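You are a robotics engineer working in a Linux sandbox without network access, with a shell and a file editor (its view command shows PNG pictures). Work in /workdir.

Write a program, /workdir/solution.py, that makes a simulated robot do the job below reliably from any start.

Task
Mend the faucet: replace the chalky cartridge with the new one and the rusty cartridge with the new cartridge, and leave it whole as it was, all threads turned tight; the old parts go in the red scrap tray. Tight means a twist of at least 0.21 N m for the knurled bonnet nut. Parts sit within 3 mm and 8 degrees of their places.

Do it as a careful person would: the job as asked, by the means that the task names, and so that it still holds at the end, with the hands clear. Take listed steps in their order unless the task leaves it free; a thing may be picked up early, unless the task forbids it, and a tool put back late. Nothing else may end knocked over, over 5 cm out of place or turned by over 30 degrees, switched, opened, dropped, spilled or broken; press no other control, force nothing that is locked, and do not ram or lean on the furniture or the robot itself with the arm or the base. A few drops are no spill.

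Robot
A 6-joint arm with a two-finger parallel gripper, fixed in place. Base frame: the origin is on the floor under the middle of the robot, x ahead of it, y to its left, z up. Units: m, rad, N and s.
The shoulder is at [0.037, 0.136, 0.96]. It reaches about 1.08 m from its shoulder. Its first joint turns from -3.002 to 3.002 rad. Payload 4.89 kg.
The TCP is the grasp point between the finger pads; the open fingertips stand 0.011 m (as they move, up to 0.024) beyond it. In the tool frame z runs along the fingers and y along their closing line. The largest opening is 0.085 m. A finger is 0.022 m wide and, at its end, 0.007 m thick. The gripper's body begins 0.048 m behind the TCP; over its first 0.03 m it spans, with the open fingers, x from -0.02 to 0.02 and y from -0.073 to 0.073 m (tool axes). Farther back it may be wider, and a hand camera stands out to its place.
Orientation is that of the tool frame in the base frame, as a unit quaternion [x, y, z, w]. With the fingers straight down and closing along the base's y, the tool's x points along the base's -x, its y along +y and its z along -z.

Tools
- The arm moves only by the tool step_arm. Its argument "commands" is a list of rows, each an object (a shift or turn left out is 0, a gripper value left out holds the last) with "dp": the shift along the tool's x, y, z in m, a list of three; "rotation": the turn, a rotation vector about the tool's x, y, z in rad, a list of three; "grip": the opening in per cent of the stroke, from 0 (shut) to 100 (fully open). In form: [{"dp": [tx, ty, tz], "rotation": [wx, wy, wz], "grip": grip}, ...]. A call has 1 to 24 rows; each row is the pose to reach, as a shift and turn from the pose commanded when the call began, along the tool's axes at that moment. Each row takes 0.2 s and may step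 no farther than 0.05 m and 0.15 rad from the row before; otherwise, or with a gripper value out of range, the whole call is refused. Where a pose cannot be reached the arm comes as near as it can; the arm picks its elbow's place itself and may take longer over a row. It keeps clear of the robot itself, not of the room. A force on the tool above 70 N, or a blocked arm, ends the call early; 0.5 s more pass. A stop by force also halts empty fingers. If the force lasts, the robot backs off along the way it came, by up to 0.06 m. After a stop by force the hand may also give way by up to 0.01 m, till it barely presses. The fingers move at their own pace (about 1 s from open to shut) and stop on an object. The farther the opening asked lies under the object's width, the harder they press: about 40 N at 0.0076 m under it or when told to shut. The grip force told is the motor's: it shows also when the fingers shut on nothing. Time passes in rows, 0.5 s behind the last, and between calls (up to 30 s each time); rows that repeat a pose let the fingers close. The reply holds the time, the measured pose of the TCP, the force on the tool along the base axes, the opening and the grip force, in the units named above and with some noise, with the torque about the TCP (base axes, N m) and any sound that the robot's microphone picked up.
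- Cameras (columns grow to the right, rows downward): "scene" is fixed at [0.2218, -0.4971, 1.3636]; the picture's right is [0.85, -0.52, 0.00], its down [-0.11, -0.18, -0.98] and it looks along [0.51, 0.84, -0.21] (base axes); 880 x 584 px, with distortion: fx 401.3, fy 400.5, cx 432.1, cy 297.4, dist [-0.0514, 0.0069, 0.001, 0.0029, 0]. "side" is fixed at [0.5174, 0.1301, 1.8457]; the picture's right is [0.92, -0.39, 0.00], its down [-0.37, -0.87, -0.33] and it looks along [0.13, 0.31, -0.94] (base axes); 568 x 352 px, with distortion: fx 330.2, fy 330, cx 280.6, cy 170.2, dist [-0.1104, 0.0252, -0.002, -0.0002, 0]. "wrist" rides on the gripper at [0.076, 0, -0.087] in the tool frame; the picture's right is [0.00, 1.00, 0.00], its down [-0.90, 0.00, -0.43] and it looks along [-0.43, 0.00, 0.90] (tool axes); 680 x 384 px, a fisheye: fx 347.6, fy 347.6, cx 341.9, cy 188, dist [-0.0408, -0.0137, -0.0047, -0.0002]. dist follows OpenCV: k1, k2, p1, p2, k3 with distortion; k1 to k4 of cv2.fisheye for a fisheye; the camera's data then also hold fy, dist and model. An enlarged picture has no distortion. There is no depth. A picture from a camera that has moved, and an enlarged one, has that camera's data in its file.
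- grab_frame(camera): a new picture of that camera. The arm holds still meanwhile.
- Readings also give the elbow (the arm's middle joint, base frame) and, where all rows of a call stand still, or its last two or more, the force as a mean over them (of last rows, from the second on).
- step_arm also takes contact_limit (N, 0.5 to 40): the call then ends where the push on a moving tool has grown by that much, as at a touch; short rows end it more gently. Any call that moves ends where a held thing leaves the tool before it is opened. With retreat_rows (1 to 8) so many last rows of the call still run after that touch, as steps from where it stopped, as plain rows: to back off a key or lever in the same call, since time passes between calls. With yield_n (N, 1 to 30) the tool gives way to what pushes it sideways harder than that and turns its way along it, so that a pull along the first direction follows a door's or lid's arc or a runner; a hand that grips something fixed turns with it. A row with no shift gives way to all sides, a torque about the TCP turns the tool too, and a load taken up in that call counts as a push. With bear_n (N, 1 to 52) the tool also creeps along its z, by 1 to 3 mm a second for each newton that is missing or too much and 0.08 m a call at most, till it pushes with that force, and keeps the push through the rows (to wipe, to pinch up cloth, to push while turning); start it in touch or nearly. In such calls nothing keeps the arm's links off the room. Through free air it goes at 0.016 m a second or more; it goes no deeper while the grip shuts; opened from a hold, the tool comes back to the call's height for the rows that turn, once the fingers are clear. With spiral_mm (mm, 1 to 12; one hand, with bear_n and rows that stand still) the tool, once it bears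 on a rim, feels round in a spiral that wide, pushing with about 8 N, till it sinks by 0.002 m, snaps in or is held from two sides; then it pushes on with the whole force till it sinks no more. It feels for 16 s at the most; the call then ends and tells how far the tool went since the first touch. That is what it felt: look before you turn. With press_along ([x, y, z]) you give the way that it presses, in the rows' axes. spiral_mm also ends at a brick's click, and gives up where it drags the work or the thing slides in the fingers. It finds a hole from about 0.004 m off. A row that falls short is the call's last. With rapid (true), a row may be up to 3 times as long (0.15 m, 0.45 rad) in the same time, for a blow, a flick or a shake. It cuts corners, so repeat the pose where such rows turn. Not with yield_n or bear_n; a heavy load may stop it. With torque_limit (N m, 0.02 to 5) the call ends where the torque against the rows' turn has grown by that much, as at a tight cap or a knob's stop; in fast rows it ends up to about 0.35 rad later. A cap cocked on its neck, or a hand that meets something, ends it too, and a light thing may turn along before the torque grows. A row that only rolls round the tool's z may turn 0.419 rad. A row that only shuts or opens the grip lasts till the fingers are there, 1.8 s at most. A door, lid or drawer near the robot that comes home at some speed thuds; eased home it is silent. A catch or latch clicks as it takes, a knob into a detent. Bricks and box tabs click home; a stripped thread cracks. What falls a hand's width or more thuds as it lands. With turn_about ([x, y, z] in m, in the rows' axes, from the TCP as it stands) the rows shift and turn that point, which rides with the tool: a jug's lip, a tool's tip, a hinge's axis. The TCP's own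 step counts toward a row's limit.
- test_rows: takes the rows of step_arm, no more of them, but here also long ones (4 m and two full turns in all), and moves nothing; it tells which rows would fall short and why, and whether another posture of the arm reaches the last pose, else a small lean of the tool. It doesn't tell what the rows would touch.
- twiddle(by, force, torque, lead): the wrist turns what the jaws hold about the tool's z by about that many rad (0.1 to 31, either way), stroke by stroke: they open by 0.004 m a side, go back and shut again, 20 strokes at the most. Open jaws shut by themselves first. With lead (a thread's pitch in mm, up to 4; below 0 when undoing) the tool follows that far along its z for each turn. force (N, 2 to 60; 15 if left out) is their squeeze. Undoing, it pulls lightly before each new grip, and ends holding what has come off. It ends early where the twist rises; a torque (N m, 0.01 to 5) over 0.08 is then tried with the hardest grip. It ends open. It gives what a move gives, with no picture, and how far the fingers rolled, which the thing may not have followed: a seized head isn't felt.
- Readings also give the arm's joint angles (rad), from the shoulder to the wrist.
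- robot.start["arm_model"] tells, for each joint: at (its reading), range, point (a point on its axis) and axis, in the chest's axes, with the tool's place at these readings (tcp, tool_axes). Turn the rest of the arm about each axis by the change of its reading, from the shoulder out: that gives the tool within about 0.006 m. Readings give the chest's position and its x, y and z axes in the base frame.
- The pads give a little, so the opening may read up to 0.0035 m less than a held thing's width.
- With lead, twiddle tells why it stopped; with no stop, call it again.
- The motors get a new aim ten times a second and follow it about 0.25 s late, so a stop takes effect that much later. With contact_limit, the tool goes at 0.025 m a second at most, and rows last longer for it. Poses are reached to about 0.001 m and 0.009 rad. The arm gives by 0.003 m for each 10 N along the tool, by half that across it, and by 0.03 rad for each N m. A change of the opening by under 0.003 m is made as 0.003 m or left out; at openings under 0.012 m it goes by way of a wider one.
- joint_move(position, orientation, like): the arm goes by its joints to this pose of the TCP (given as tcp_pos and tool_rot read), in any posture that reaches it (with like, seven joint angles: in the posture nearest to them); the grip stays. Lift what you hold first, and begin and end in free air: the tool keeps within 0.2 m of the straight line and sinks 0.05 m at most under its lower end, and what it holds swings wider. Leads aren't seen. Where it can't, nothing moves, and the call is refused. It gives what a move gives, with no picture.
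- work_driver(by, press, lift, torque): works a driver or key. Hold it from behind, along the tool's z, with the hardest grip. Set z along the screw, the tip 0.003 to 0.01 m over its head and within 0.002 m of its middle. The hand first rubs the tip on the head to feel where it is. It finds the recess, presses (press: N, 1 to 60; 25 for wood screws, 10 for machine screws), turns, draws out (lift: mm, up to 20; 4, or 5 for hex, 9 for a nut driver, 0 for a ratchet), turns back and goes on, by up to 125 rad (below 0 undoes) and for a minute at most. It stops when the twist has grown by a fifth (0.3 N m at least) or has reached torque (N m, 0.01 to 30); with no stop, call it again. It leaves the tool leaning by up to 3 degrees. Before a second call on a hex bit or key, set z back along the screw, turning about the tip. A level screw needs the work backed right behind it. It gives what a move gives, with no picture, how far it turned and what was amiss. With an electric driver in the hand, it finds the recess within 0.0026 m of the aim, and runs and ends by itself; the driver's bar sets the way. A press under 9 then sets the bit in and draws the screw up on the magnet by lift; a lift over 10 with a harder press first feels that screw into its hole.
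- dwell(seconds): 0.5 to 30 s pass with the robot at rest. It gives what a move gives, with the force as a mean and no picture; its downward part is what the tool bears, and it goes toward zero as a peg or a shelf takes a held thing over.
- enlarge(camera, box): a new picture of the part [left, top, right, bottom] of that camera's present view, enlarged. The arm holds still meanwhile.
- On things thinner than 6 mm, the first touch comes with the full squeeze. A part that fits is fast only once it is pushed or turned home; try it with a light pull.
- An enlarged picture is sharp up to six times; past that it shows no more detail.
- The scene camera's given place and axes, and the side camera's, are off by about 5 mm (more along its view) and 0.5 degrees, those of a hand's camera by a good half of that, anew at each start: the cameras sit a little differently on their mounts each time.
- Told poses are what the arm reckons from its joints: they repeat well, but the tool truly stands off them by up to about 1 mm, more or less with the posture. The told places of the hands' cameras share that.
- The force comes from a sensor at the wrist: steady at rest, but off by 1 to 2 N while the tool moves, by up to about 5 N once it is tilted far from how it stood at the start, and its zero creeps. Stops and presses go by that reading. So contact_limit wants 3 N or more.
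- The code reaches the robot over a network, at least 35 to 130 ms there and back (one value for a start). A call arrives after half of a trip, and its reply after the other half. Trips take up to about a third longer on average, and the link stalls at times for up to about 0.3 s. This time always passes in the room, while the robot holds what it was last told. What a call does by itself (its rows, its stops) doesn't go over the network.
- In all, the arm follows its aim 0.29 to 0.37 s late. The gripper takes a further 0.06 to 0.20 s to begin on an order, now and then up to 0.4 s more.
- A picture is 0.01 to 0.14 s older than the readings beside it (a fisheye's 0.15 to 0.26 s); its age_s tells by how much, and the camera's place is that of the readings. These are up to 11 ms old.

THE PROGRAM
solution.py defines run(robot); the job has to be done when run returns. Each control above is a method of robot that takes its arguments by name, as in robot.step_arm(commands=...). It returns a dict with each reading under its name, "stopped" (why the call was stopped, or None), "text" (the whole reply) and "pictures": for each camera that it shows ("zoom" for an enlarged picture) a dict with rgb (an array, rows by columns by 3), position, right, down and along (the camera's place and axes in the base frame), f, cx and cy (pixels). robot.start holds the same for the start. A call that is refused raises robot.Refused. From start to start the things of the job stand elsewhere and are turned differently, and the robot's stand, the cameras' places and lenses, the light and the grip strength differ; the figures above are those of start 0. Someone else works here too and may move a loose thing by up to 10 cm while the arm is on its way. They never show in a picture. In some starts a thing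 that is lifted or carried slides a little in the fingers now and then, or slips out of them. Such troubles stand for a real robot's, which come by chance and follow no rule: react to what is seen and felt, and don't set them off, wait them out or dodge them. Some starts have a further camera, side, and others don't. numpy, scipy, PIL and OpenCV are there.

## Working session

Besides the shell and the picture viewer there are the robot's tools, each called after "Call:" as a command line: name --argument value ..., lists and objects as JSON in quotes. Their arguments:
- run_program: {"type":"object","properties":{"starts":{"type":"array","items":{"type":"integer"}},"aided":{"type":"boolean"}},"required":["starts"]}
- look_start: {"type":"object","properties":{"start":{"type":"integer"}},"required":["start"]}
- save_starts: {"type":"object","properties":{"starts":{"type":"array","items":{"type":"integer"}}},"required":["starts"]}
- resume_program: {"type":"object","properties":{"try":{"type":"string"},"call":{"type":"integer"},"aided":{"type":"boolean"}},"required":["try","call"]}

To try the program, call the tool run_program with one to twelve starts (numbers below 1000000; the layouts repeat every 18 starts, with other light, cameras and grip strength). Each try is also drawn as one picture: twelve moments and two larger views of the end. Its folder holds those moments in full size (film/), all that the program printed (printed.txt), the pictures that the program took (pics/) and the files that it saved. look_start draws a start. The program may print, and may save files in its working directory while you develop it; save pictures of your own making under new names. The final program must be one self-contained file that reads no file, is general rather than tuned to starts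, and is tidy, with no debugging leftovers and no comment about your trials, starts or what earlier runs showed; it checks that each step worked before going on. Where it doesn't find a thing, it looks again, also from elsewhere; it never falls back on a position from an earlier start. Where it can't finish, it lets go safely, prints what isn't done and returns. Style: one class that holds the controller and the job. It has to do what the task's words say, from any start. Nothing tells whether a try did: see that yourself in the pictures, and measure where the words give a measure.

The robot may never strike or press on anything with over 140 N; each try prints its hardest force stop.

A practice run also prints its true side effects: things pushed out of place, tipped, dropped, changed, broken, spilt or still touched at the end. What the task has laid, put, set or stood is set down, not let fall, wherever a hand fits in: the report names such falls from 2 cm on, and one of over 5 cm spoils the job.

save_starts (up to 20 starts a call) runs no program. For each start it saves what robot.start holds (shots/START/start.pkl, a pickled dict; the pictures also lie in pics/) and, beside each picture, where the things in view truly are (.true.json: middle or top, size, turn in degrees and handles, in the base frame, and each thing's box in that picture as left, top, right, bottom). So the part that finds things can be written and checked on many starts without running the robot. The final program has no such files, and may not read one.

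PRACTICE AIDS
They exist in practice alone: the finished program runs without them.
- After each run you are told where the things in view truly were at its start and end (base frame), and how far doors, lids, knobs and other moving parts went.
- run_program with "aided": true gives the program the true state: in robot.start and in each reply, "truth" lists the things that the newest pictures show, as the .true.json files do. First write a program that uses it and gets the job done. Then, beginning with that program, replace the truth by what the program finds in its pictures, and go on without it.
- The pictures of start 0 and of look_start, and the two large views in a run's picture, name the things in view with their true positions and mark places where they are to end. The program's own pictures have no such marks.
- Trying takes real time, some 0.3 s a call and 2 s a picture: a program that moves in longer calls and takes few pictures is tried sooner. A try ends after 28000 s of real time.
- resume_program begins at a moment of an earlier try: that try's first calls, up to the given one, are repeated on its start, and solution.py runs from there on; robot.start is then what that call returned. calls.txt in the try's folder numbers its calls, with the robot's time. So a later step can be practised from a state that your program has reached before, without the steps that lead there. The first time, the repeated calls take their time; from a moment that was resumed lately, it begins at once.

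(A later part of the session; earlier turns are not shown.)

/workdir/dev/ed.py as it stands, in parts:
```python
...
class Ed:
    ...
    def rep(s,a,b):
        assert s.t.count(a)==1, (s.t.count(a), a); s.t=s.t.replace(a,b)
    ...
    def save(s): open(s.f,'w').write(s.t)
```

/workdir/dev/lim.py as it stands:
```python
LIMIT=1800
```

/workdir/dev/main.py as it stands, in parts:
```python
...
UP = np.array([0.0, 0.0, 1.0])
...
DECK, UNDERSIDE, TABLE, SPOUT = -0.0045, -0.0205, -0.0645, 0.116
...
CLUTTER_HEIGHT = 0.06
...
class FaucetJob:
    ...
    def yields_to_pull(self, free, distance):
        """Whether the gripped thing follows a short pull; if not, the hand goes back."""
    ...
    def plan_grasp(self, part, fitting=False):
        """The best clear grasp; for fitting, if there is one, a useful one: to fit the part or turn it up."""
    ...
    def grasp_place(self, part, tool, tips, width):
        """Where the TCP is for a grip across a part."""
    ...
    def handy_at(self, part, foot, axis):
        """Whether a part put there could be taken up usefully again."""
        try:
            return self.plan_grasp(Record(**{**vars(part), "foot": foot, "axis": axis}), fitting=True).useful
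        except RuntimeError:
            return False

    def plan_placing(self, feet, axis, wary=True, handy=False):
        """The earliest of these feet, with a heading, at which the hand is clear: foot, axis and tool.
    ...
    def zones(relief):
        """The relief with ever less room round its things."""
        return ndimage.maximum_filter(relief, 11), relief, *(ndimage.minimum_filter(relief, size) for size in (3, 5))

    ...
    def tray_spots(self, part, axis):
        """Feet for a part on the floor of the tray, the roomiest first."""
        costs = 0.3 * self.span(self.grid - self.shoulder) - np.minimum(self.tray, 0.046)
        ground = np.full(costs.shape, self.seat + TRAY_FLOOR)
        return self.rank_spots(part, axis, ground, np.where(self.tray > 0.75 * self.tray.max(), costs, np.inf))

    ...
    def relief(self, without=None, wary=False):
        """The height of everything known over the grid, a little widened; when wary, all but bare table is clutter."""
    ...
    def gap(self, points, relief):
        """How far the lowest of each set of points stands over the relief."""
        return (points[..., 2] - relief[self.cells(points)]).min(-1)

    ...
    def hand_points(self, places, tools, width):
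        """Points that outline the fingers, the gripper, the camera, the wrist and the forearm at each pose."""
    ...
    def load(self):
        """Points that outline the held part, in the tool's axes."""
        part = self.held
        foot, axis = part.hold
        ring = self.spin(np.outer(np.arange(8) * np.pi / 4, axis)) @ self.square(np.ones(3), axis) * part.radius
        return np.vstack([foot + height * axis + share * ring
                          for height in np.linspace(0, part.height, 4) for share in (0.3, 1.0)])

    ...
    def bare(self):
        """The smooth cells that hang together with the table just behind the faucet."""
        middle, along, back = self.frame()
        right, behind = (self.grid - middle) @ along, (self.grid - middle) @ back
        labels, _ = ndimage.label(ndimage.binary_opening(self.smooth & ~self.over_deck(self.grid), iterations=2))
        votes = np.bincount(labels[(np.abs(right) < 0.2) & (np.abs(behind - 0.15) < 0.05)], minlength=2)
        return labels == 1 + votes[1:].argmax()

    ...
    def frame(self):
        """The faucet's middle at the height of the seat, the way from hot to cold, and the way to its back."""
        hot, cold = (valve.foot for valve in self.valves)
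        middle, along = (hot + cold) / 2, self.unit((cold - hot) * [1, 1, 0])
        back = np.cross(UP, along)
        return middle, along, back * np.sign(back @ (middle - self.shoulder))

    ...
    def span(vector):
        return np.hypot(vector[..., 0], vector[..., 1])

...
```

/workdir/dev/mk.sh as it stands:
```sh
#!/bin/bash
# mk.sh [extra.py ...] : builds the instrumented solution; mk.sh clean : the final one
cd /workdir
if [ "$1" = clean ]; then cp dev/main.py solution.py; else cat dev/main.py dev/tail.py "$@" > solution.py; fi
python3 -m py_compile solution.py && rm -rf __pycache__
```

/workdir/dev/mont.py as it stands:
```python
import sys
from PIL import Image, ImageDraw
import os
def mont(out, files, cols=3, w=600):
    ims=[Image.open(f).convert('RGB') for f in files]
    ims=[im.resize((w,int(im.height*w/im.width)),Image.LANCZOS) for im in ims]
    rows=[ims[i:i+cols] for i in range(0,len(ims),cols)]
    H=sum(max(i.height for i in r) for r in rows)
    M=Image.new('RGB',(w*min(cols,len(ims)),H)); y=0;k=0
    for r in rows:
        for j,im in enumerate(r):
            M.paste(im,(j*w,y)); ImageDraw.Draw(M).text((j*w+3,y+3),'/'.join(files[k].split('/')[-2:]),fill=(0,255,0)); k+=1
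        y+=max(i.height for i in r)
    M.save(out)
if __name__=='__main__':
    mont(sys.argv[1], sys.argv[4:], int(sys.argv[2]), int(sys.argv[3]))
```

View /workdir/pics/m.png

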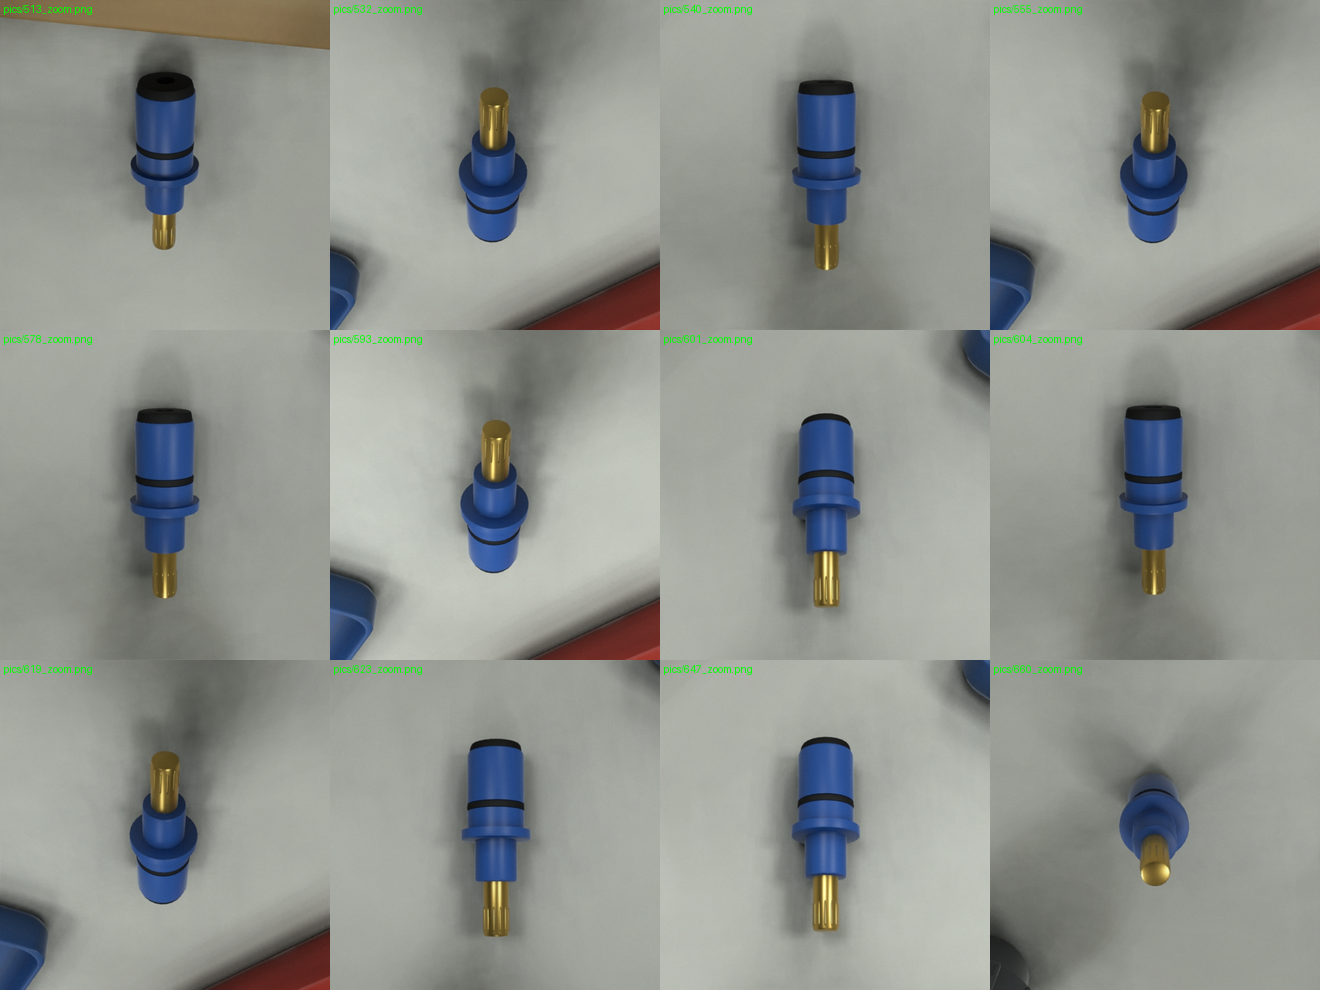

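```bash
cd /workdir; cp solution.py dev/solution_v9_clean.py; cat > solution.py <<'EOF'
def run(robot):
    s = robot.start
    print(s["text"][:900])
    print(s["stopped"])
    for cam in ("scene", "side", "wrist"):
        try:
            r = robot.grab_frame(camera=cam)
            if cam == "side":
                for t in r.get("truth", []):
                    if "centre" in t and abs(t["centre"][0] - 0.78) < 0.2 and abs(t["centre"][1] - 0.47) < 0.2:
                        print(t["name"], t["centre"], t.get("size"))
        except robot.Refused as e:
            print(e)
EOF
```

```text
(no output)
```

Call:
resume_program --try "033_start1014" --call 481 --aided true

```text
start 1014: the program ran to its end; ended at 978 s after 3 calls; force stops 0; side effects: union tail is still touched; picture: runs/035_start1014/film.png
truly, at the start (base frame, m): demonstration faucet middle [0.349, 0.678, 0.849], turned -43.0 degrees; new cartridge middle [0.206, 0.949, 0.772], turned -33.0 degrees; new cartridge middle [0.176, 0.809, 0.804], turned -114.0 degrees; hot handle middle [0.274, 0.747, 0.86], turned -43.0 degrees; cold handle middle [0.424, 0.609, 0.86], turned -43.0 degrees; scrap top [0.547, 0.438, 0.764], turned -57.0 degrees
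truly, at the end (base frame, m): demonstration faucet middle [0.348, 0.678, 0.849], turned -43.0 degrees; new cartridge middle [0.702, 0.495, 0.772], turned -97.0 degrees; hot handle middle [0.273, 0.747, 0.86], turned -43.0 degrees; knurled bonnet nut middle [0.476, 0.637, 0.828], turned -125.0 degrees; cold handle middle [0.485, 0.766, 0.795], turned -43.0 degrees; chalky cartridge middle [0.557, 0.402, 0.796], turned -73.0 degrees; rusty cartridge middle [0.524, 0.449, 0.796], turned -58.0 degrees; scrap top [0.548, 0.438, 0.764], turned -57.0 degrees; grey pipe union middle [0.813, 0.474, 0.782], turned -45.0 degrees; grey union nut middle [0.813, 0.474, 0.801], turned -45.0 degrees; grey union o-ring middle [0.813, 0.474, 0.805], turned 135.0 degrees; grey tailpiece middle [0.813, 0.474, 0.82], turned 135.0 degrees; red scrap tray middle [0.548, 0.438, 0.772], turned -57.0 degrees; blue parts tray middle [0.629, 0.665, 0.77], turned -43.0 degrees; spare tailpiece o-ring middle [0.873, 0.4, 0.791], turned -45.0 degrees; spare tailpiece middle [0.873, 0.4, 0.776], turned -45.0 degrees
truly, parts that move: desk sign back leaf turns from -20 (shut) to 0 (open) degrees: 0 at the start, 0 to 0 on the way, 0 at the end; white ball valve handle turns from 90 (shut) to 0 (open) degrees: 0 at the start, 0 to 0 on the way, 0 at the end
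time_s: 978.2
tcp_pos: [0.6936, 0.4976, 0.7928]
tool_rot: [0.974, -0.115, -0.192, -0.023]
wrist_force: [-0.2, 1.9, 1.5]
torque: [-0.24, -0.16, 0.2]
gripper_width: 0.0345
grasp_force: 0.0
joint angles: [0.426, 1.114, 0.0, 0.717, 1.517, 1.333, -2.519]
elbow: [0.4039, 0.164, 1.1481]
joints allow a turn about the tool's z of: [5.585, -0.524]
chest position: [-0.0, -0.0001, 0.96]
chest axes: [[1.0, 0.0, 0.0], [0.0, 1.0, 0.0], [0.0, 0.0, 1.0]]
stopped in row 6: the force on the tool changed by as much as was asked; the commanded pose now lies on the row's line, as far along as the tool got
stopped in row 6: the force on the tool changed by as much as was asked; the commanded pose now lies on the row's line, as far along as the tool got
new cartridge [0.702, 0.495, 0.772] [0.023, 0.023, 0.064]
grey pipe union [0.813, 0.474, 0.782] [0.052, 0.052, 0.043]
grey union nut [0.813, 0.474, 0.801] [0.061, 0.061, 0.029]
grey tailpiece [0.813, 0.474, 0.82] [0.049, 0.049, 0.032]
blue parts tray [0.629, 0.665, 0.77] [0.17, 0.12, 0.02]
spare tailpiece o-ring [0.873, 0.4, 0.791] [0.044, 0.043, 0.003]
spare tailpiece [0.873, 0.4, 0.776] [0.049, 0.049, 0.032]
```

```bash
cd /workdir; cp dev/solution_v9_clean.py solution.py; ls shots | tr '\n' ' '; python3 - <<'EOF'
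import json,glob,collections,numpy as np
acc=collections.defaultdict(list)
for d in sorted(glob.glob('shots/*')):
    things={}
    for f in glob.glob(d+'/pics/*.true.json'):
        j=json.load(open(f))
        for t in (j if isinstance(j,list) else j.get('things',[])):
            if 'centre' in t: things[(t['name'],tuple(t['centre']))]=t
    hs={t['name']:np.array(t['centre']) for t in things.values() if t['name'] in('hot handle','cold handle')}
    if len(hs)<2: continue
    m=(hs['hot handle']+hs['cold handle'])/2; a=hs['cold handle']-hs['hot handle']; a/=np.linalg.norm(a); b=np.cross([0,0,1],a)
    for t in things.values():
        c=np.array(t['centre']); s=t.get('size')
        if s is None: continue
        acc[t['name']].append(((c-m)@a,(c-m)@b,2*(c[2]-0.76) if c[2]-s[2]/2<0.765 else c[2]+s[2]/2-0.76,np.hypot(c[0]-0.06,c[1]),*s))
for k,v in sorted(acc.items(),key=lambda kv:-np.max(np.array(kv[1])[:,2])):
    v=np.array(v)
    if v[:,3].min()<1.2: print(f'{k[:34]:34} n{len(v):2} top {v[:,2].max():.3f} along {v[:,0].min():.2f}..{v[:,0].max():.2f} back {v[:,1].min():.2f}..{v[:,1].max():.2f} r {v[:,3].min():.2f} size {v[0,4:]}')
EOF
```

```text
0 1 10 11 12 13 14 15 16 17 2 3 4 5 6 7 8 9 demonstration faucet               n18 top 0.178 along -0.00..0.00 back -0.00..0.00 r 0.60 size [0.32  0.15  0.178]
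hot handle                         n18 top 0.135 along -0.10..-0.10 back -0.00..0.00 r 0.64 size [0.044 0.044 0.071]
cold handle                        n18 top 0.135 along 0.10..0.10 back -0.00..0.00 r 0.55 size [0.044 0.044 0.071]
new cartridge                      n36 top 0.076 along -0.40..-0.17 back -0.13..0.22 r 0.61 size [0.023 0.023 0.064]
grey tailpiece                     n 3 top 0.076 along 0.43..0.49 back 0.16..0.27 r 0.79 size [0.049 0.049 0.032]
grey union nut                     n 2 top 0.055 along 0.43..0.49 back 0.17..0.27 r 0.79 size [0.061 0.061 0.029]
grey pipe union                    n 1 top 0.044 along 0.49..0.49 back 0.17..0.17 r 0.79 size [0.052 0.052 0.043]
plywood cartridge holder           n 7 top 0.024 along -0.31..-0.26 back -0.06..0.11 r 0.64 size [0.15  0.09  0.024]
red scrap tray                     n 5 top 0.024 along 0.28..0.32 back -0.04..0.05 r 0.55 size [0.15  0.12  0.025]
blue parts tray                    n 3 top 0.020 along 0.17..0.23 back 0.18..0.18 r 0.78 size [0.17 0.12 0.02]
```

```bash
cd /workdir/dev; python3 t11.py 2>&1 | cut -c1-260; grep -h -B14 -A6 "slipped out" ../runs/032_start703/log.txt | grep -v '^fit' | cut -c1-210 | head -40
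```

```text
032_start700 481 -0.38 [ 3  7  9  8  8  7  7  9 10 12 13 14 15 18 18 18 17 15 13 11 10] [ 3  7  9  8  8  7  7  9 10 12 13 14 15 18 18 18 17 15 13 11 10]
032_start701 483 -0.30 [ 3  6  7  7  6  7  8 10 12 14 15 17 18 20 20 20 18 13  9  8  8  7  7  7  7  4] [ 1  3  4  7  7  8 10 12 14 16 18 19 20 20 19 16 11  8  8  8  7  7  7  6]
032_start702 461 -0.36 [3 6 8 8 7 6 5 3 4] [3 6 6 5 4 3 2 4]
032_start703 467 -0.37 [3 6 8 8 8 8 7 7 5] [2 6 8 8 8 8 7 7 5]
032_start704 461 -0.35 [3 7 9 8 7 7 7 5 4] [3 6 4 2 2 2 3 4]
032_start706 468 -0.29 [ 2  6  8  7  6  7  7  7  9 10] [ 2  6  8  7  6  7  7  8 10]
032_start707 197 -0.33 [ 3  6  8  8  8  8  8  7  7  9 10] [ 2  5  8  8  8  8  8  7  7  8 10]
032_start708 499 -0.29 [ 4  7 11 14 18 21 25 28 32 35 38 42 45 49 52 56 59 59 60 60 58 54 48 41 33 26 19 13  8  7  8 13 20 31 31 28 25 22 18 15 12  9  6  9  9  8  8  8  7  7  7  6  6  6  5  5  5  4  4] [ 4  7 11 14 18 21 25 28 32 35 38 42 45 49 52 56 59 59 60 
032_start709 202 -0.36 [ 2  6  9 13 17 24 30 35 38 36 33 29 25 21 18 14 10] [ 2  6  9 13 17 24 30 35 38 36 33 29 25 21 18 14 10]
032_start710 460 -0.27 [ 3  6  8  8  8  7  7  8 10] [ 2  5  8  8  8  7  7  8 10]
032_start711 495 -0.36 [ 3  6  9 13 19 26 32 37 37 36 31 25 22 18 14 10  6] [ 3  6  9 13 19 26 32 37 37 36 31 25 22 18 14 10  6]
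plan_grasp: new cartridge [0.374  0.684  0.7871] z[ 0.5305 -0.4829 -0.6967] y[-0.6732 -0.7395 -0.    ] w0.0137 useful True cost 0.36
fetch new cartridge [0.4175 0.6445 0.7702] [-0.7369  0.6709  0.0827]
pick new cartridge [0.4175 0.6445 0.7702] [-0.7369  0.6709  0.0827]
  [463] t911 2r g35 p[0.342, 0.7123, 0.8291] q6 -1.035 F[-1.2, 0.7, 3.0] Tz0.01 w0.0295  
  [464] t912 5r  p[0.3582, 0.6984, 0.8075] q6 -1.065 F[-1.0, 0.6, 2.7] Tz-0.01 w0.0295  
  [465] t914 6r {'contact_limit': 6} p[0.3742, 0.6841, 0.7869] q6 -1.096 F[-1.3, 0.9, 3.0] Tz-0.01 w0.0295  
  [466] t916 2r g0 p[0.3742, 0.6841, 0.7869] q6 -1.096 F[-1.0, 0.6, 3.1] Tz-0.01 w0.0137  
  [467] t918 4r {'contact_limit': 40} p[0.3741, 0.6843, 0.7961] q6 -1.096 F[-0.7, 0.9, 1.9] Tz-0.07 w0.0137  
plan_grasp: new cartridge [0.5097 0.7164 0.8191] z[-0.0001 -0.0001 -1.    ] y[-0.6862  0.7274  0.    ] w0.0137 useful True cost 0.00
plan_placing: [0.5097 0.7164 0.7607] [0. 0. 1.] z[-0.0298  0.6358 -0.7713] x[ 0.0361 -0.7704 -0.6365]
TRUTH new cartridge [0.178, 0.85, 0.022] yaw 53.0 tilt 91
TRUTH new cartridge [0.575, 0.422, 0.856] yaw -177.0 tilt 0
  [468] t921 20r  p[0.3757, 0.6847, 0.8691] q6 -1.084 F[-0.6, 1.1, 2.2] Tz-0.07 w0.0 stopped in row 5: the held thing left the tool; the commanded pose is now the measured one thud
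PRINT Trouble while trying to fit the new cold cartridge: the new cartridge slipped out
TRUTH new cartridge [0.18, 0.85, 0.012] yaw 71.0 tilt 85
  [469] t923 2r g8 p[0.3759, 0.6848, 0.8691] q6 -1.082 F[-0.7, 1.0, 2.0] Tz-0.07 w0.0079  
  [470] t924 4r  p[0.3493, 0.7082, 0.9044] q6 -1.031 F[-0.4, 0.5, 2.2] Tz-0.04 w0.0079  
locate new cartridge [0.4187 0.6449 0.7698] [-0.7297  0.6791  0.0797]
search new cartridge [0.4187 0.6449 0.7698] [-0.7297  0.6791  0.0797]
```

View /workdir/pics/m.png

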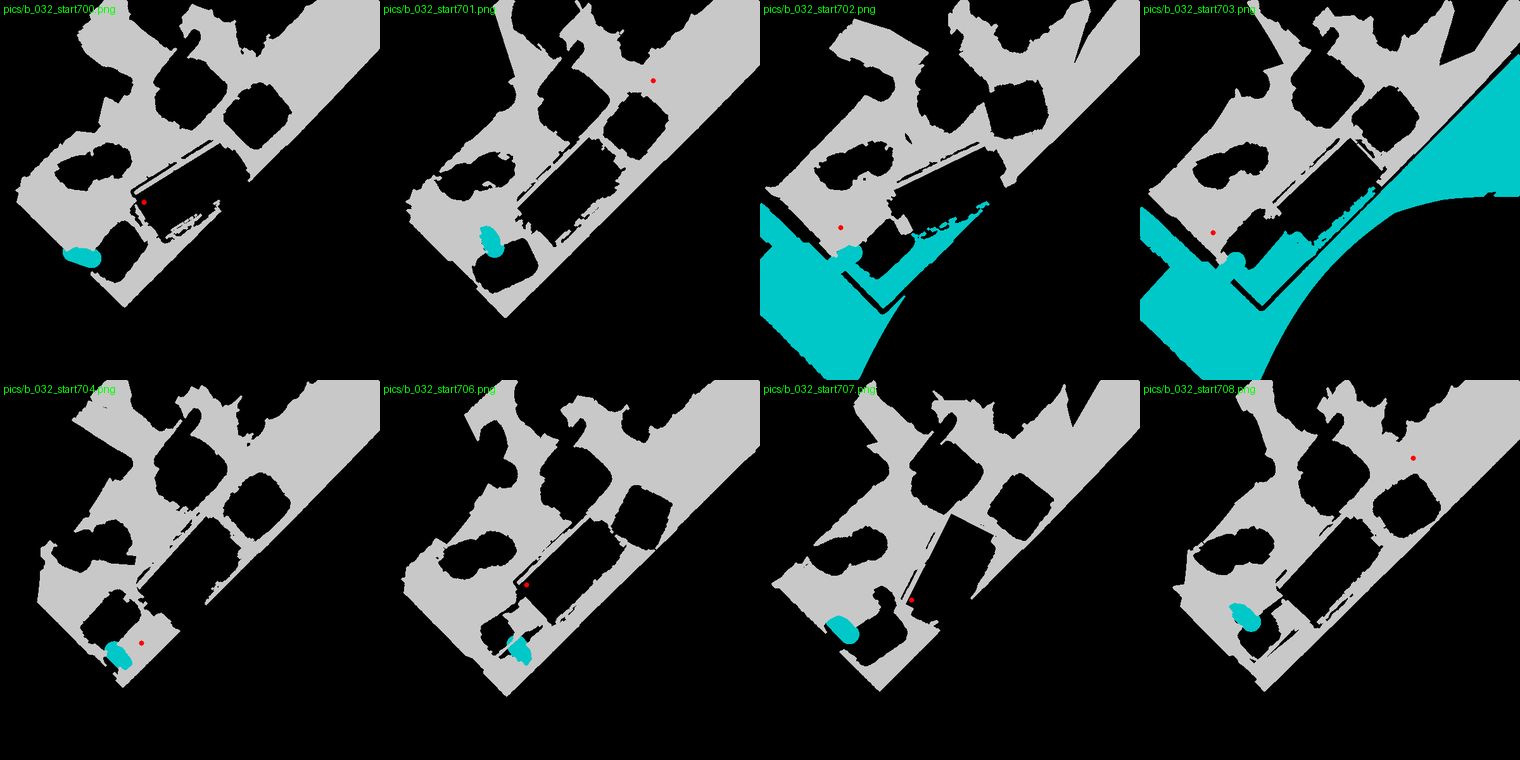

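```bash
cd /workdir/dev; cat > t14.py <<'EOF'
import pickle,glob,sys,numpy as np
from scipy.spatial.transform import Rotation as R
for d in sorted(sum([glob.glob('/workdir/runs/'+g) for g in sys.argv[1:]],[])):
    try: st,log=pickle.load(open(d+'/replies.pkl','rb'))
    except Exception: continue
    prev=st; out=[]; cur=None
    for n,(name,kw,r) in enumerate(log,1):
        if not isinstance(r,dict): continue
        if name=='step_arm':
            held=prev['grasp_force']>1 and prev['gripper_width']>0.005 and 'grip' not in kw['commands'][0]
            if held:
                T=R.from_quat(prev['tool_rot']).as_matrix(); P=np.array([prev['tcp_pos']+T@c['dp'] for c in kw['commands']])
                if cur is None: cur=[n,prev['gripper_width'],[np.array(prev['tcp_pos'])]]
                cur[2]+=list(P)
            elif cur:
                P=np.array(cur[2]); L=np.linalg.norm(np.diff(P,axis=0),axis=1).sum()
                if L>0.05: out.append(f'{cur[0]}:w{cur[1]*1e3:.0f} h{(P[:,2].max()-0.76)*100:.0f} L{L*100:.0f}')
                cur=None
            prev=r
    print(d.split('/')[-1],' | '.join(out))
EOF
python3 t14.py '032_*' '034_*'
```

```text
032_start700 74:w43 h20 L35 | 136:w33 h17 L20 | 155:w14 h17 L57 | 182:w14 h17 L32 | 209:w33 h17 L20 | 307:w43 h20 L35 | 357:w43 h20 L36 | 415:w33 h17 L20 | 438:w14 h17 L40 | 468:w14 h11 L26 | 481:w8 h17 L30 | 494:w14 h17 L40 | 524:w33 h17 L20 | 616:w43 h20 L36
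032_start701 80:w43 h20 L36 | 139:w33 h17 L20 | 160:w14 h17 L59 | 187:w14 h17 L34 | 218:w33 h17 L20 | 310:w43 h20 L37 | 362:w44 h20 L35 | 421:w33 h17 L20 | 443:w14 h16 L36 | 469:w14 h11 L92 | 483:w14 h10 L17 | 496:w14 h17 L46 | 524:w33 h17 L20 | 614:w43 h20 L36
032_start702 83:w44 h20 L34 | 143:w33 h17 L20 | 166:w14 h17 L58 | 192:w14 h17 L38 | 218:w33 h17 L19 | 307:w44 h20 L33 | 358:w43 h20 L36 | 416:w33 h17 L20 | 435:w14 h17 L40 | 461:w14 h12 L28 | 474:w14 h17 L64 | 509:w33 h17 L20 | 599:w43 h20 L36
032_start703 76:w43 h20 L33 | 135:w33 h17 L18 | 154:w14 h17 L58 | 184:w14 h17 L33 | 217:w33 h17 L19 | 311:w43 h20 L33 | 366:w43 h20 L42 | 424:w33 h17 L18 | 443:w14 h17 L35 | 467:w14 h13 L24
032_start704 76:w43 h20 L36 | 134:w33 h17 L20 | 157:w14 h17 L62 | 184:w14 h17 L34 | 215:w33 h17 L19 | 305:w43 h20 L37 | 357:w44 h20 L35 | 416:w33 h17 L20 | 435:w14 h17 L29 | 461:w14 h13 L25 | 474:w14 h17 L59 | 507:w33 h17 L20 | 598:w44 h20 L35
032_start705 77:w43 h20 L34 | 138:w33 h17 L20 | 157:w14 h17 L66 | 183:w14 h17 L24 | 211:w33 h17 L20 | 304:w43 h20 L37 | 354:w44 h20 L35 | 413:w33 h17 L20 | 433:w14 h17 L31 | 456:w14 h17 L62 | 486:w33 h17 L20 | 588:w43 h20 L36
032_start706 81:w43 h20 L34 | 140:w33 h17 L20 | 159:w14 h16 L61 | 186:w14 h17 L37 | 212:w33 h17 L21 | 311:w43 h20 L37 | 363:w44 h20 L36 | 422:w33 h17 L20 | 442:w14 h17 L35 | 468:w14 h16 L38 | 481:w14 h17 L38 | 508:w33 h17 L20 | 599:w43 h20 L39
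032_start707 78:w44 h20 L34 | 137:w33 h17 L20 | 157:w14 h21 L69 | 184:w14 h11 L26 | 197:w14 h16 L31 | 210:w14 h17 L16 | 240:w33 h17 L19 | 334:w43 h20 L34 | 387:w44 h20 L36 | 446:w33 h17 L20 | 465:w14 h17 L38 | 491:w14 h16 L26 | 504:w14 h17 L39 | 533:w33 h17 L20 | 628:w44 h20 L39
032_start708 76:w43 h20 L35 | 135:w33 h17 L20 | 155:w14 h17 L67 | 182:w14 h17 L25 | 210:w33 h17 L20 | 307:w43 h20 L35 | 361:w44 h20 L35 | 436:w33 h17 L20 | 455:w14 h17 L32 | 481:w14 h14 L87 | 499:w19 h8 L21 | 513:w14 h17 L45 | 544:w33 h17 L20 | 634:w44 h20 L35
032_start709 78:w43 h20 L35 | 140:w33 h17 L20 | 160:w14 h17 L62 | 187:w14 h12 L55 | 202:w19 h13 L21 | 215:w14 h17 L30 | 243:w33 h17 L20 | 337:w43 h20 L38 | 390:w44 h20 L35 | 449:w33 h17 L20 | 469:w14 h17 L39 | 495:w14 h16 L38 | 508:w14 h17 L35 | 539:w33 h17 L20 | 637:w44 h20 L35
032_start710 75:w43 h20 L34 | 134:w33 h17 L20 | 157:w14 h17 L63 | 181:w14 h17 L30 | 207:w33 h17 L19 | 303:w43 h20 L34 | 355:w43 h20 L34 | 414:w33 h17 L20 | 434:w14 h17 L39 | 460:w14 h16 L34 | 476:w14 h17 L41 | 505:w33 h17 L21 | 601:w43 h20 L35
032_start711 97:w43 h20 L36 | 157:w33 h17 L20 | 176:w14 h17 L61 | 203:w14 h17 L29 | 232:w33 h17 L20 | 326:w43 h20 L35 | 376:w43 h20 L36 | 435:w33 h17 L20 | 457:w14 h17 L29 | 480:w14 h15 L104 | 495:w14 h10 L15 | 508:w14 h17 L49 | 541:w33 h17 L20 | 632:w43 h20 L39
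034_start1014 84:w43 h20 L36 | 146:w33 h31 L84 | 186:w14 h17 L68 | 210:w14 h17 L24 | 236:w33 h17 L20 | 249:w33 h11 L43 | 263:w33 h6 L12 | 276:w33 h18 L76 | 373:w43 h20 L38 | 427:w44 h20 L35 | 489:w33 h17 L20 | 509:w14 h17 L32 | 532:w14 h14 L87 | 555:w14 h7 L9 | 594:w14 h7 L9 | 611:w19 h8 L20 | 625:w14 h17 L45 | 651:w33 h17 L20 | 744:w44 h20 L35
034_start1016 79:w43 h20 L35 | 138:w33 h17 L20 | 158:w14 h17 L62 | 185:w14 h17 L30 | 213:w33 h17 L20 | 306:w43 h20 L36 | 359:w43 h20 L35 | 418:w33 h17 L22 | 441:w14 h17 L38 | 464:w14 h16 L35 | 477:w14 h17 L39 | 507:w33 h17 L20 | 599:w44 h20 L35
034_start1018 75:w44 h20 L34 | 133:w33 h16 L9 | 167:w33 h17 L20 | 189:w14 h17 L63 | 222:w14 h17 L33 | 254:w33 h17 L20 | 363:w44 h16 L26 | 377:w44 h20 L23 | 426:w43 h20 L35 | 485:w33 h17 L20 | 504:w14 h17 L39 | 527:w14 h11 L104 | 547:w14 h10 L14 | 560:w14 h17 L50 | 589:w33 h17 L20 | 679:w44 h20 L36
034_start804 74:w43 h20 L33 | 133:w33 h17 L20 | 155:w14 h17 L62 | 182:w14 h17 L33 | 208:w33 h17 L20 | 303:w43 h20 L34 | 355:w44 h20 L35 | 417:w33 h17 L20 | 436:w14 h17 L41 | 460:w14 h17 L58 | 487:w33 h17 L20 | 580:w44 h21 L38
034_start805 75:w43 h20 L34 | 134:w33 h17 L20 | 157:w14 h17 L64 | 181:w14 h17 L31 | 210:w33 h17 L20 | 305:w43 h20 L34 | 354:w44 h20 L35 | 413:w33 h17 L20 | 435:w14 h17 L43 | 462:w14 h17 L60 | 491:w33 h17 L20 | 586:w44 h20 L38
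034_start806 77:w43 h20 L34 | 136:w33 h17 L20 | 159:w14 h17 L60 | 187:w14 h17 L33 | 218:w33 h17 L19 | 312:w43 h20 L35 | 364:w43 h20 L53 | 427:w33 h17 L20 | 446:w14 h17 L37 | 469:w14 h17 L58 | 501:w33 h17 L20 | 595:w44 h20 L55
034_start807 74:w43 h20 L35 | 133:w33 h17 L20 | 153:w14 h17 L60 | 177:w14 h17 L34 | 207:w33 h17 L20 | 302:w43 h20 L38 | 354:w44 h20 L36 | 412:w33 h17 L20 | 432:w14 h17 L37 | 455:w14 h18 L67 | 482:w33 h17 L20 | 575:w44 h20 L39
034_start808 73:w43 h20 L35 | 132:w33 h17 L20 | 151:w14 h17 L58 | 178:w14 h17 L32 | 208:w33 h17 L20 | 300:w43 h20 L35 | 348:w43 h20 L37 | 407:w33 h17 L20 | 427:w14 h17 L39 | 478:w19 h12 L34 | 491:w14 h17 L37 | 516:w33 h17 L20 | 605:w43 h20 L38
034_start809 75:w43 h20 L37 | 134:w33 h17 L20 | 154:w14 h17 L59 | 181:w14 h17 L34 | 209:w33 h17 L20 | 307:w43 h20 L37 | 359:w44 h20 L35 | 417:w33 h17 L20 | 436:w14 h17 L36 | 459:w14 h12 L95 | 477:w14 h10 L15 | 493:w14 h17 L47 | 521:w33 h17 L19 | 615:w44 h20 L36
```

```bash
cd /workdir/dev; cat ed.py; grep -n "wary\|handy\|CLUTTER_HEIGHT\|self.zones(" main.py; cat > e20.py <<'EOF'
from ed import Ed
e=Ed()
e.rep("CLUTTER_HEIGHT = 0.06\n","CLUTTER, TALL_CLUTTER = 0.06, 0.09\n")
e.rep("self.valves, self.parts, self.spares = [], [], []","self.valves, self.parts, self.spares, self.snags = [], [], [], []")
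e.rep("""            nut.foot = nut.foot + (self.aim[0] - self.grasp_place(nut, self.aim[1], *nut.grips[0]))[2] * UP
            if self.yields_to_pull(free, 0.0025):
                nut.foot = nut.foot + 0.0025 * UP
                valve.turned = 0.0
""","""            loose = self.yields_to_pull(free, 0.0025)
            nut.foot = nut.foot + (self.tcp - self.grasp_place(nut, self.tool, *nut.grips[0]))[2] * UP
            if loose:
                valve.turned = 0.0
""")
e.rep("""            raise RuntimeError("the fingers met something")""","""            self.snags.append(grasp.place)
            raise RuntimeError("the hand met something")""")
e.rep("self.tcp[2] > place[2] + 0.02:","self.tcp[2] > place[2] + 0.03:")
e.rep("zones, clutter = self.zones(relief), self.relief(part, wary=True)",
      "zones, clutters = self.zones(relief), [self.relief(part, height) for height in (CLUTTER, TALL_CLUTTER)]")
e.rep("""            costs += 0.3 * (self.gap(self.hand_points(places, tools, opening), clutter) < 0)
""","""            points = self.hand_points(places, tools, opening)
            cramped, risky = (self.gap(points, clutter) < 0 for clutter in clutters)
            costs += 0.3 * cramped + 0.15 * risky
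""")
e.rep("useful=useful[k], cost=costs[k])","useful=useful[k], risky=risky[k], cost=costs[k])")
e.rep('''    def handy_at(self, part, foot, axis):
        """Whether a part put there could be taken up usefully again."""
        try:
            return self.plan_grasp(Record(**{**vars(part), "foot": foot, "axis": axis}), fitting=True).useful
        except RuntimeError:
            return False
''','''    def handiest(self, choices):
        """The first of these placings from which the held part can be taken up well again; else the least bad."""
        faults = []
        for foot, axis, _ in choices:
            try:
                grasp = self.plan_grasp(Record(**{**vars(self.held), "foot": foot, "axis": axis}), fitting=True)
                faults.append(2 * (not grasp.useful) + grasp.risky)
            except RuntimeError:
                faults.append(4)
            if not faults[-1]:
                break
        return choices[np.argmin(faults)]
''')
e.rep("def plan_placing(self, feet, axis, wary=True, handy=False):","def plan_placing(self, feet, axis, parking=False):")
e.rep("""        zones = self.zones(self.relief(part, wary))
""","""        zones = self.zones(self.relief(part, CLUTTER * parking))
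        zones[0] = np.maximum(zones[0], self.relief(part, TALL_CLUTTER * parking))
""")
e.rep("return next((choice for choice in choices if handy and self.handy_at(part, *choice[:2])), choices[0])","return self.handiest(choices) if parking else choices[0]")
e.rep("self.plan_placing(foot[None], UP, wary=False)","self.plan_placing(foot[None], UP)")
e.rep("self.plan_placing(feet, axis, handy=True)","self.plan_placing(feet, axis, parking=True)")
e.rep("self.plan_placing(self.tray_spots(part, axis), axis, wary=False)","self.plan_placing(self.tray_spots(part, axis), axis)")
e.rep("return ndimage.maximum_filter(relief, 11), relief, *(ndimage.minimum_filter(relief, size) for size in (3, 5))",
      "return [ndimage.maximum_filter(relief, 11), relief, *(ndimage.minimum_filter(relief, size) for size in (3, 5))]")
e.rep("""        relief = self.relief(part, wary=True)
        grounds""","""        relief = self.relief(part, CLUTTER)
        grounds""")
e.rep("""                 - np.minimum((self.grid - middle) @ back, 0.12) - 3.0 * (relief - self.seat))
""","""                 - np.minimum((self.grid - middle) @ back, 0.12) - 3.0 * (relief - self.seat)
                 + sum(0.3 * (self.span(self.grid - snag) < 0.05) for snag in self.snags))
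""")
e.rep('''    def relief(self, without=None, wary=False):
        """The height of everything known over the grid, a little widened; when wary, all but bare table is clutter."""
        middle, along, back = self.frame()
        heights = np.where(~self.bare() if wary else False, TABLE + CLUTTER_HEIGHT - 0.002, TABLE)
''','''    def relief(self, without=None, clutter=0.0):
        """The height of everything known over the grid, a little widened; what else is not bare is clutter so high."""
        middle, _, back = self.frame()
        heights = np.where(~self.bare() if clutter else False, TABLE + clutter - 0.002, TABLE)
''')
e.rep("""        needed = places[:, 2] - self.gap(points, self.relief(wary=self.span(place - self.aim[0]) > 0.03)) + 0.014
""","""        relief = self.relief(clutter=CLUTTER * (self.span(place - self.aim[0]) > 0.03))
        needed = places[:, 2] - self.gap(points, relief) + 0.014
""")
e.rep("relief = self.relief(wary=True)","relief = self.relief(clutter=CLUTTER)")
e.rep('''or round the whole faucet."""
        middle, along, back = self.frame()''','''or round the whole faucet."""
        middle, along, _ = self.frame()''')
e.save()
EOF
python3 e20.py; grep -n "wary\|handy\|CLUTTER_HEIGHT" main.py; awk 'length>120' main.py; python3 -m pyflakes main.py 2>&1 | head
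```

```text
import re
class Ed:
    def __init__(s, f='/workdir/dev/main.py'): s.f=f; s.t=open(f).read()
    def rep(s,a,b):
        assert s.t.count(a)==1, (s.t.count(a), a); s.t=s.t.replace(a,b)
    def method(s,name,body):
        m=re.search(r'(    @\w+\n)?    def %s\(.*?(?=\n    (def |@|# ---)|\n\ndef )'%name,s.t,re.S); assert m,name
        s.t=s.t[:m.start()]+(body.strip('\n')+'\n' if body.strip() else '')+s.t[m.end()+(0 if body.strip() else 1):]
    def save(s): open(s.f,'w').write(s.t)
60:CLUTTER_HEIGHT = 0.06
414:        zones = self.zones(np.where(relief > roof - 0.001, relief, 0.0))
483:            tool = self.plan_placing(foot[None], UP, wary=False)[2]
516:        foot, axis, tool = self.plan_placing(feet, axis, handy=True)
538:            foot, end_axis, tool = self.plan_placing(self.tray_spots(part, axis), axis, wary=False)
603:        zones, clutter = self.zones(relief), self.relief(part, wary=True)
698:    def handy_at(self, part, foot, axis):
705:    def plan_placing(self, feet, axis, wary=True, handy=False):
713:        zones = self.zones(self.relief(part, wary))
717:                return next((choice for choice in choices if handy and self.handy_at(part, *choice[:2])), choices[0])
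756:        relief = self.relief(part, wary=True)
778:    def relief(self, without=None, wary=False):
779:        """The height of everything known over the grid, a little widened; when wary, all but bare table is clutter."""
781:        heights = np.where(~self.bare() if wary else False, TABLE + CLUTTER_HEIGHT - 0.002, TABLE)
904:        needed = places[:, 2] - self.gap(points, self.relief(wary=self.span(place - self.aim[0]) > 0.03)) + 0.014
1081:        roomy = self.crowding(place[None], grasp.tool[None], WIDE, self.zones(self.relief(part)))[0] == 0
1121:        relief = self.relief(wary=True)
python3.13: No module named pyflakes
```

```bash
cd /workdir; cp dev/main.py dev/main_v10.py; ./dev/mk.sh dev/lim.py; python3 -c "print([k%18 for k in (1014,1018,811,815,816,817,819,827)])"
```

```text
[6, 10, 1, 5, 6, 7, 9, 17]
```

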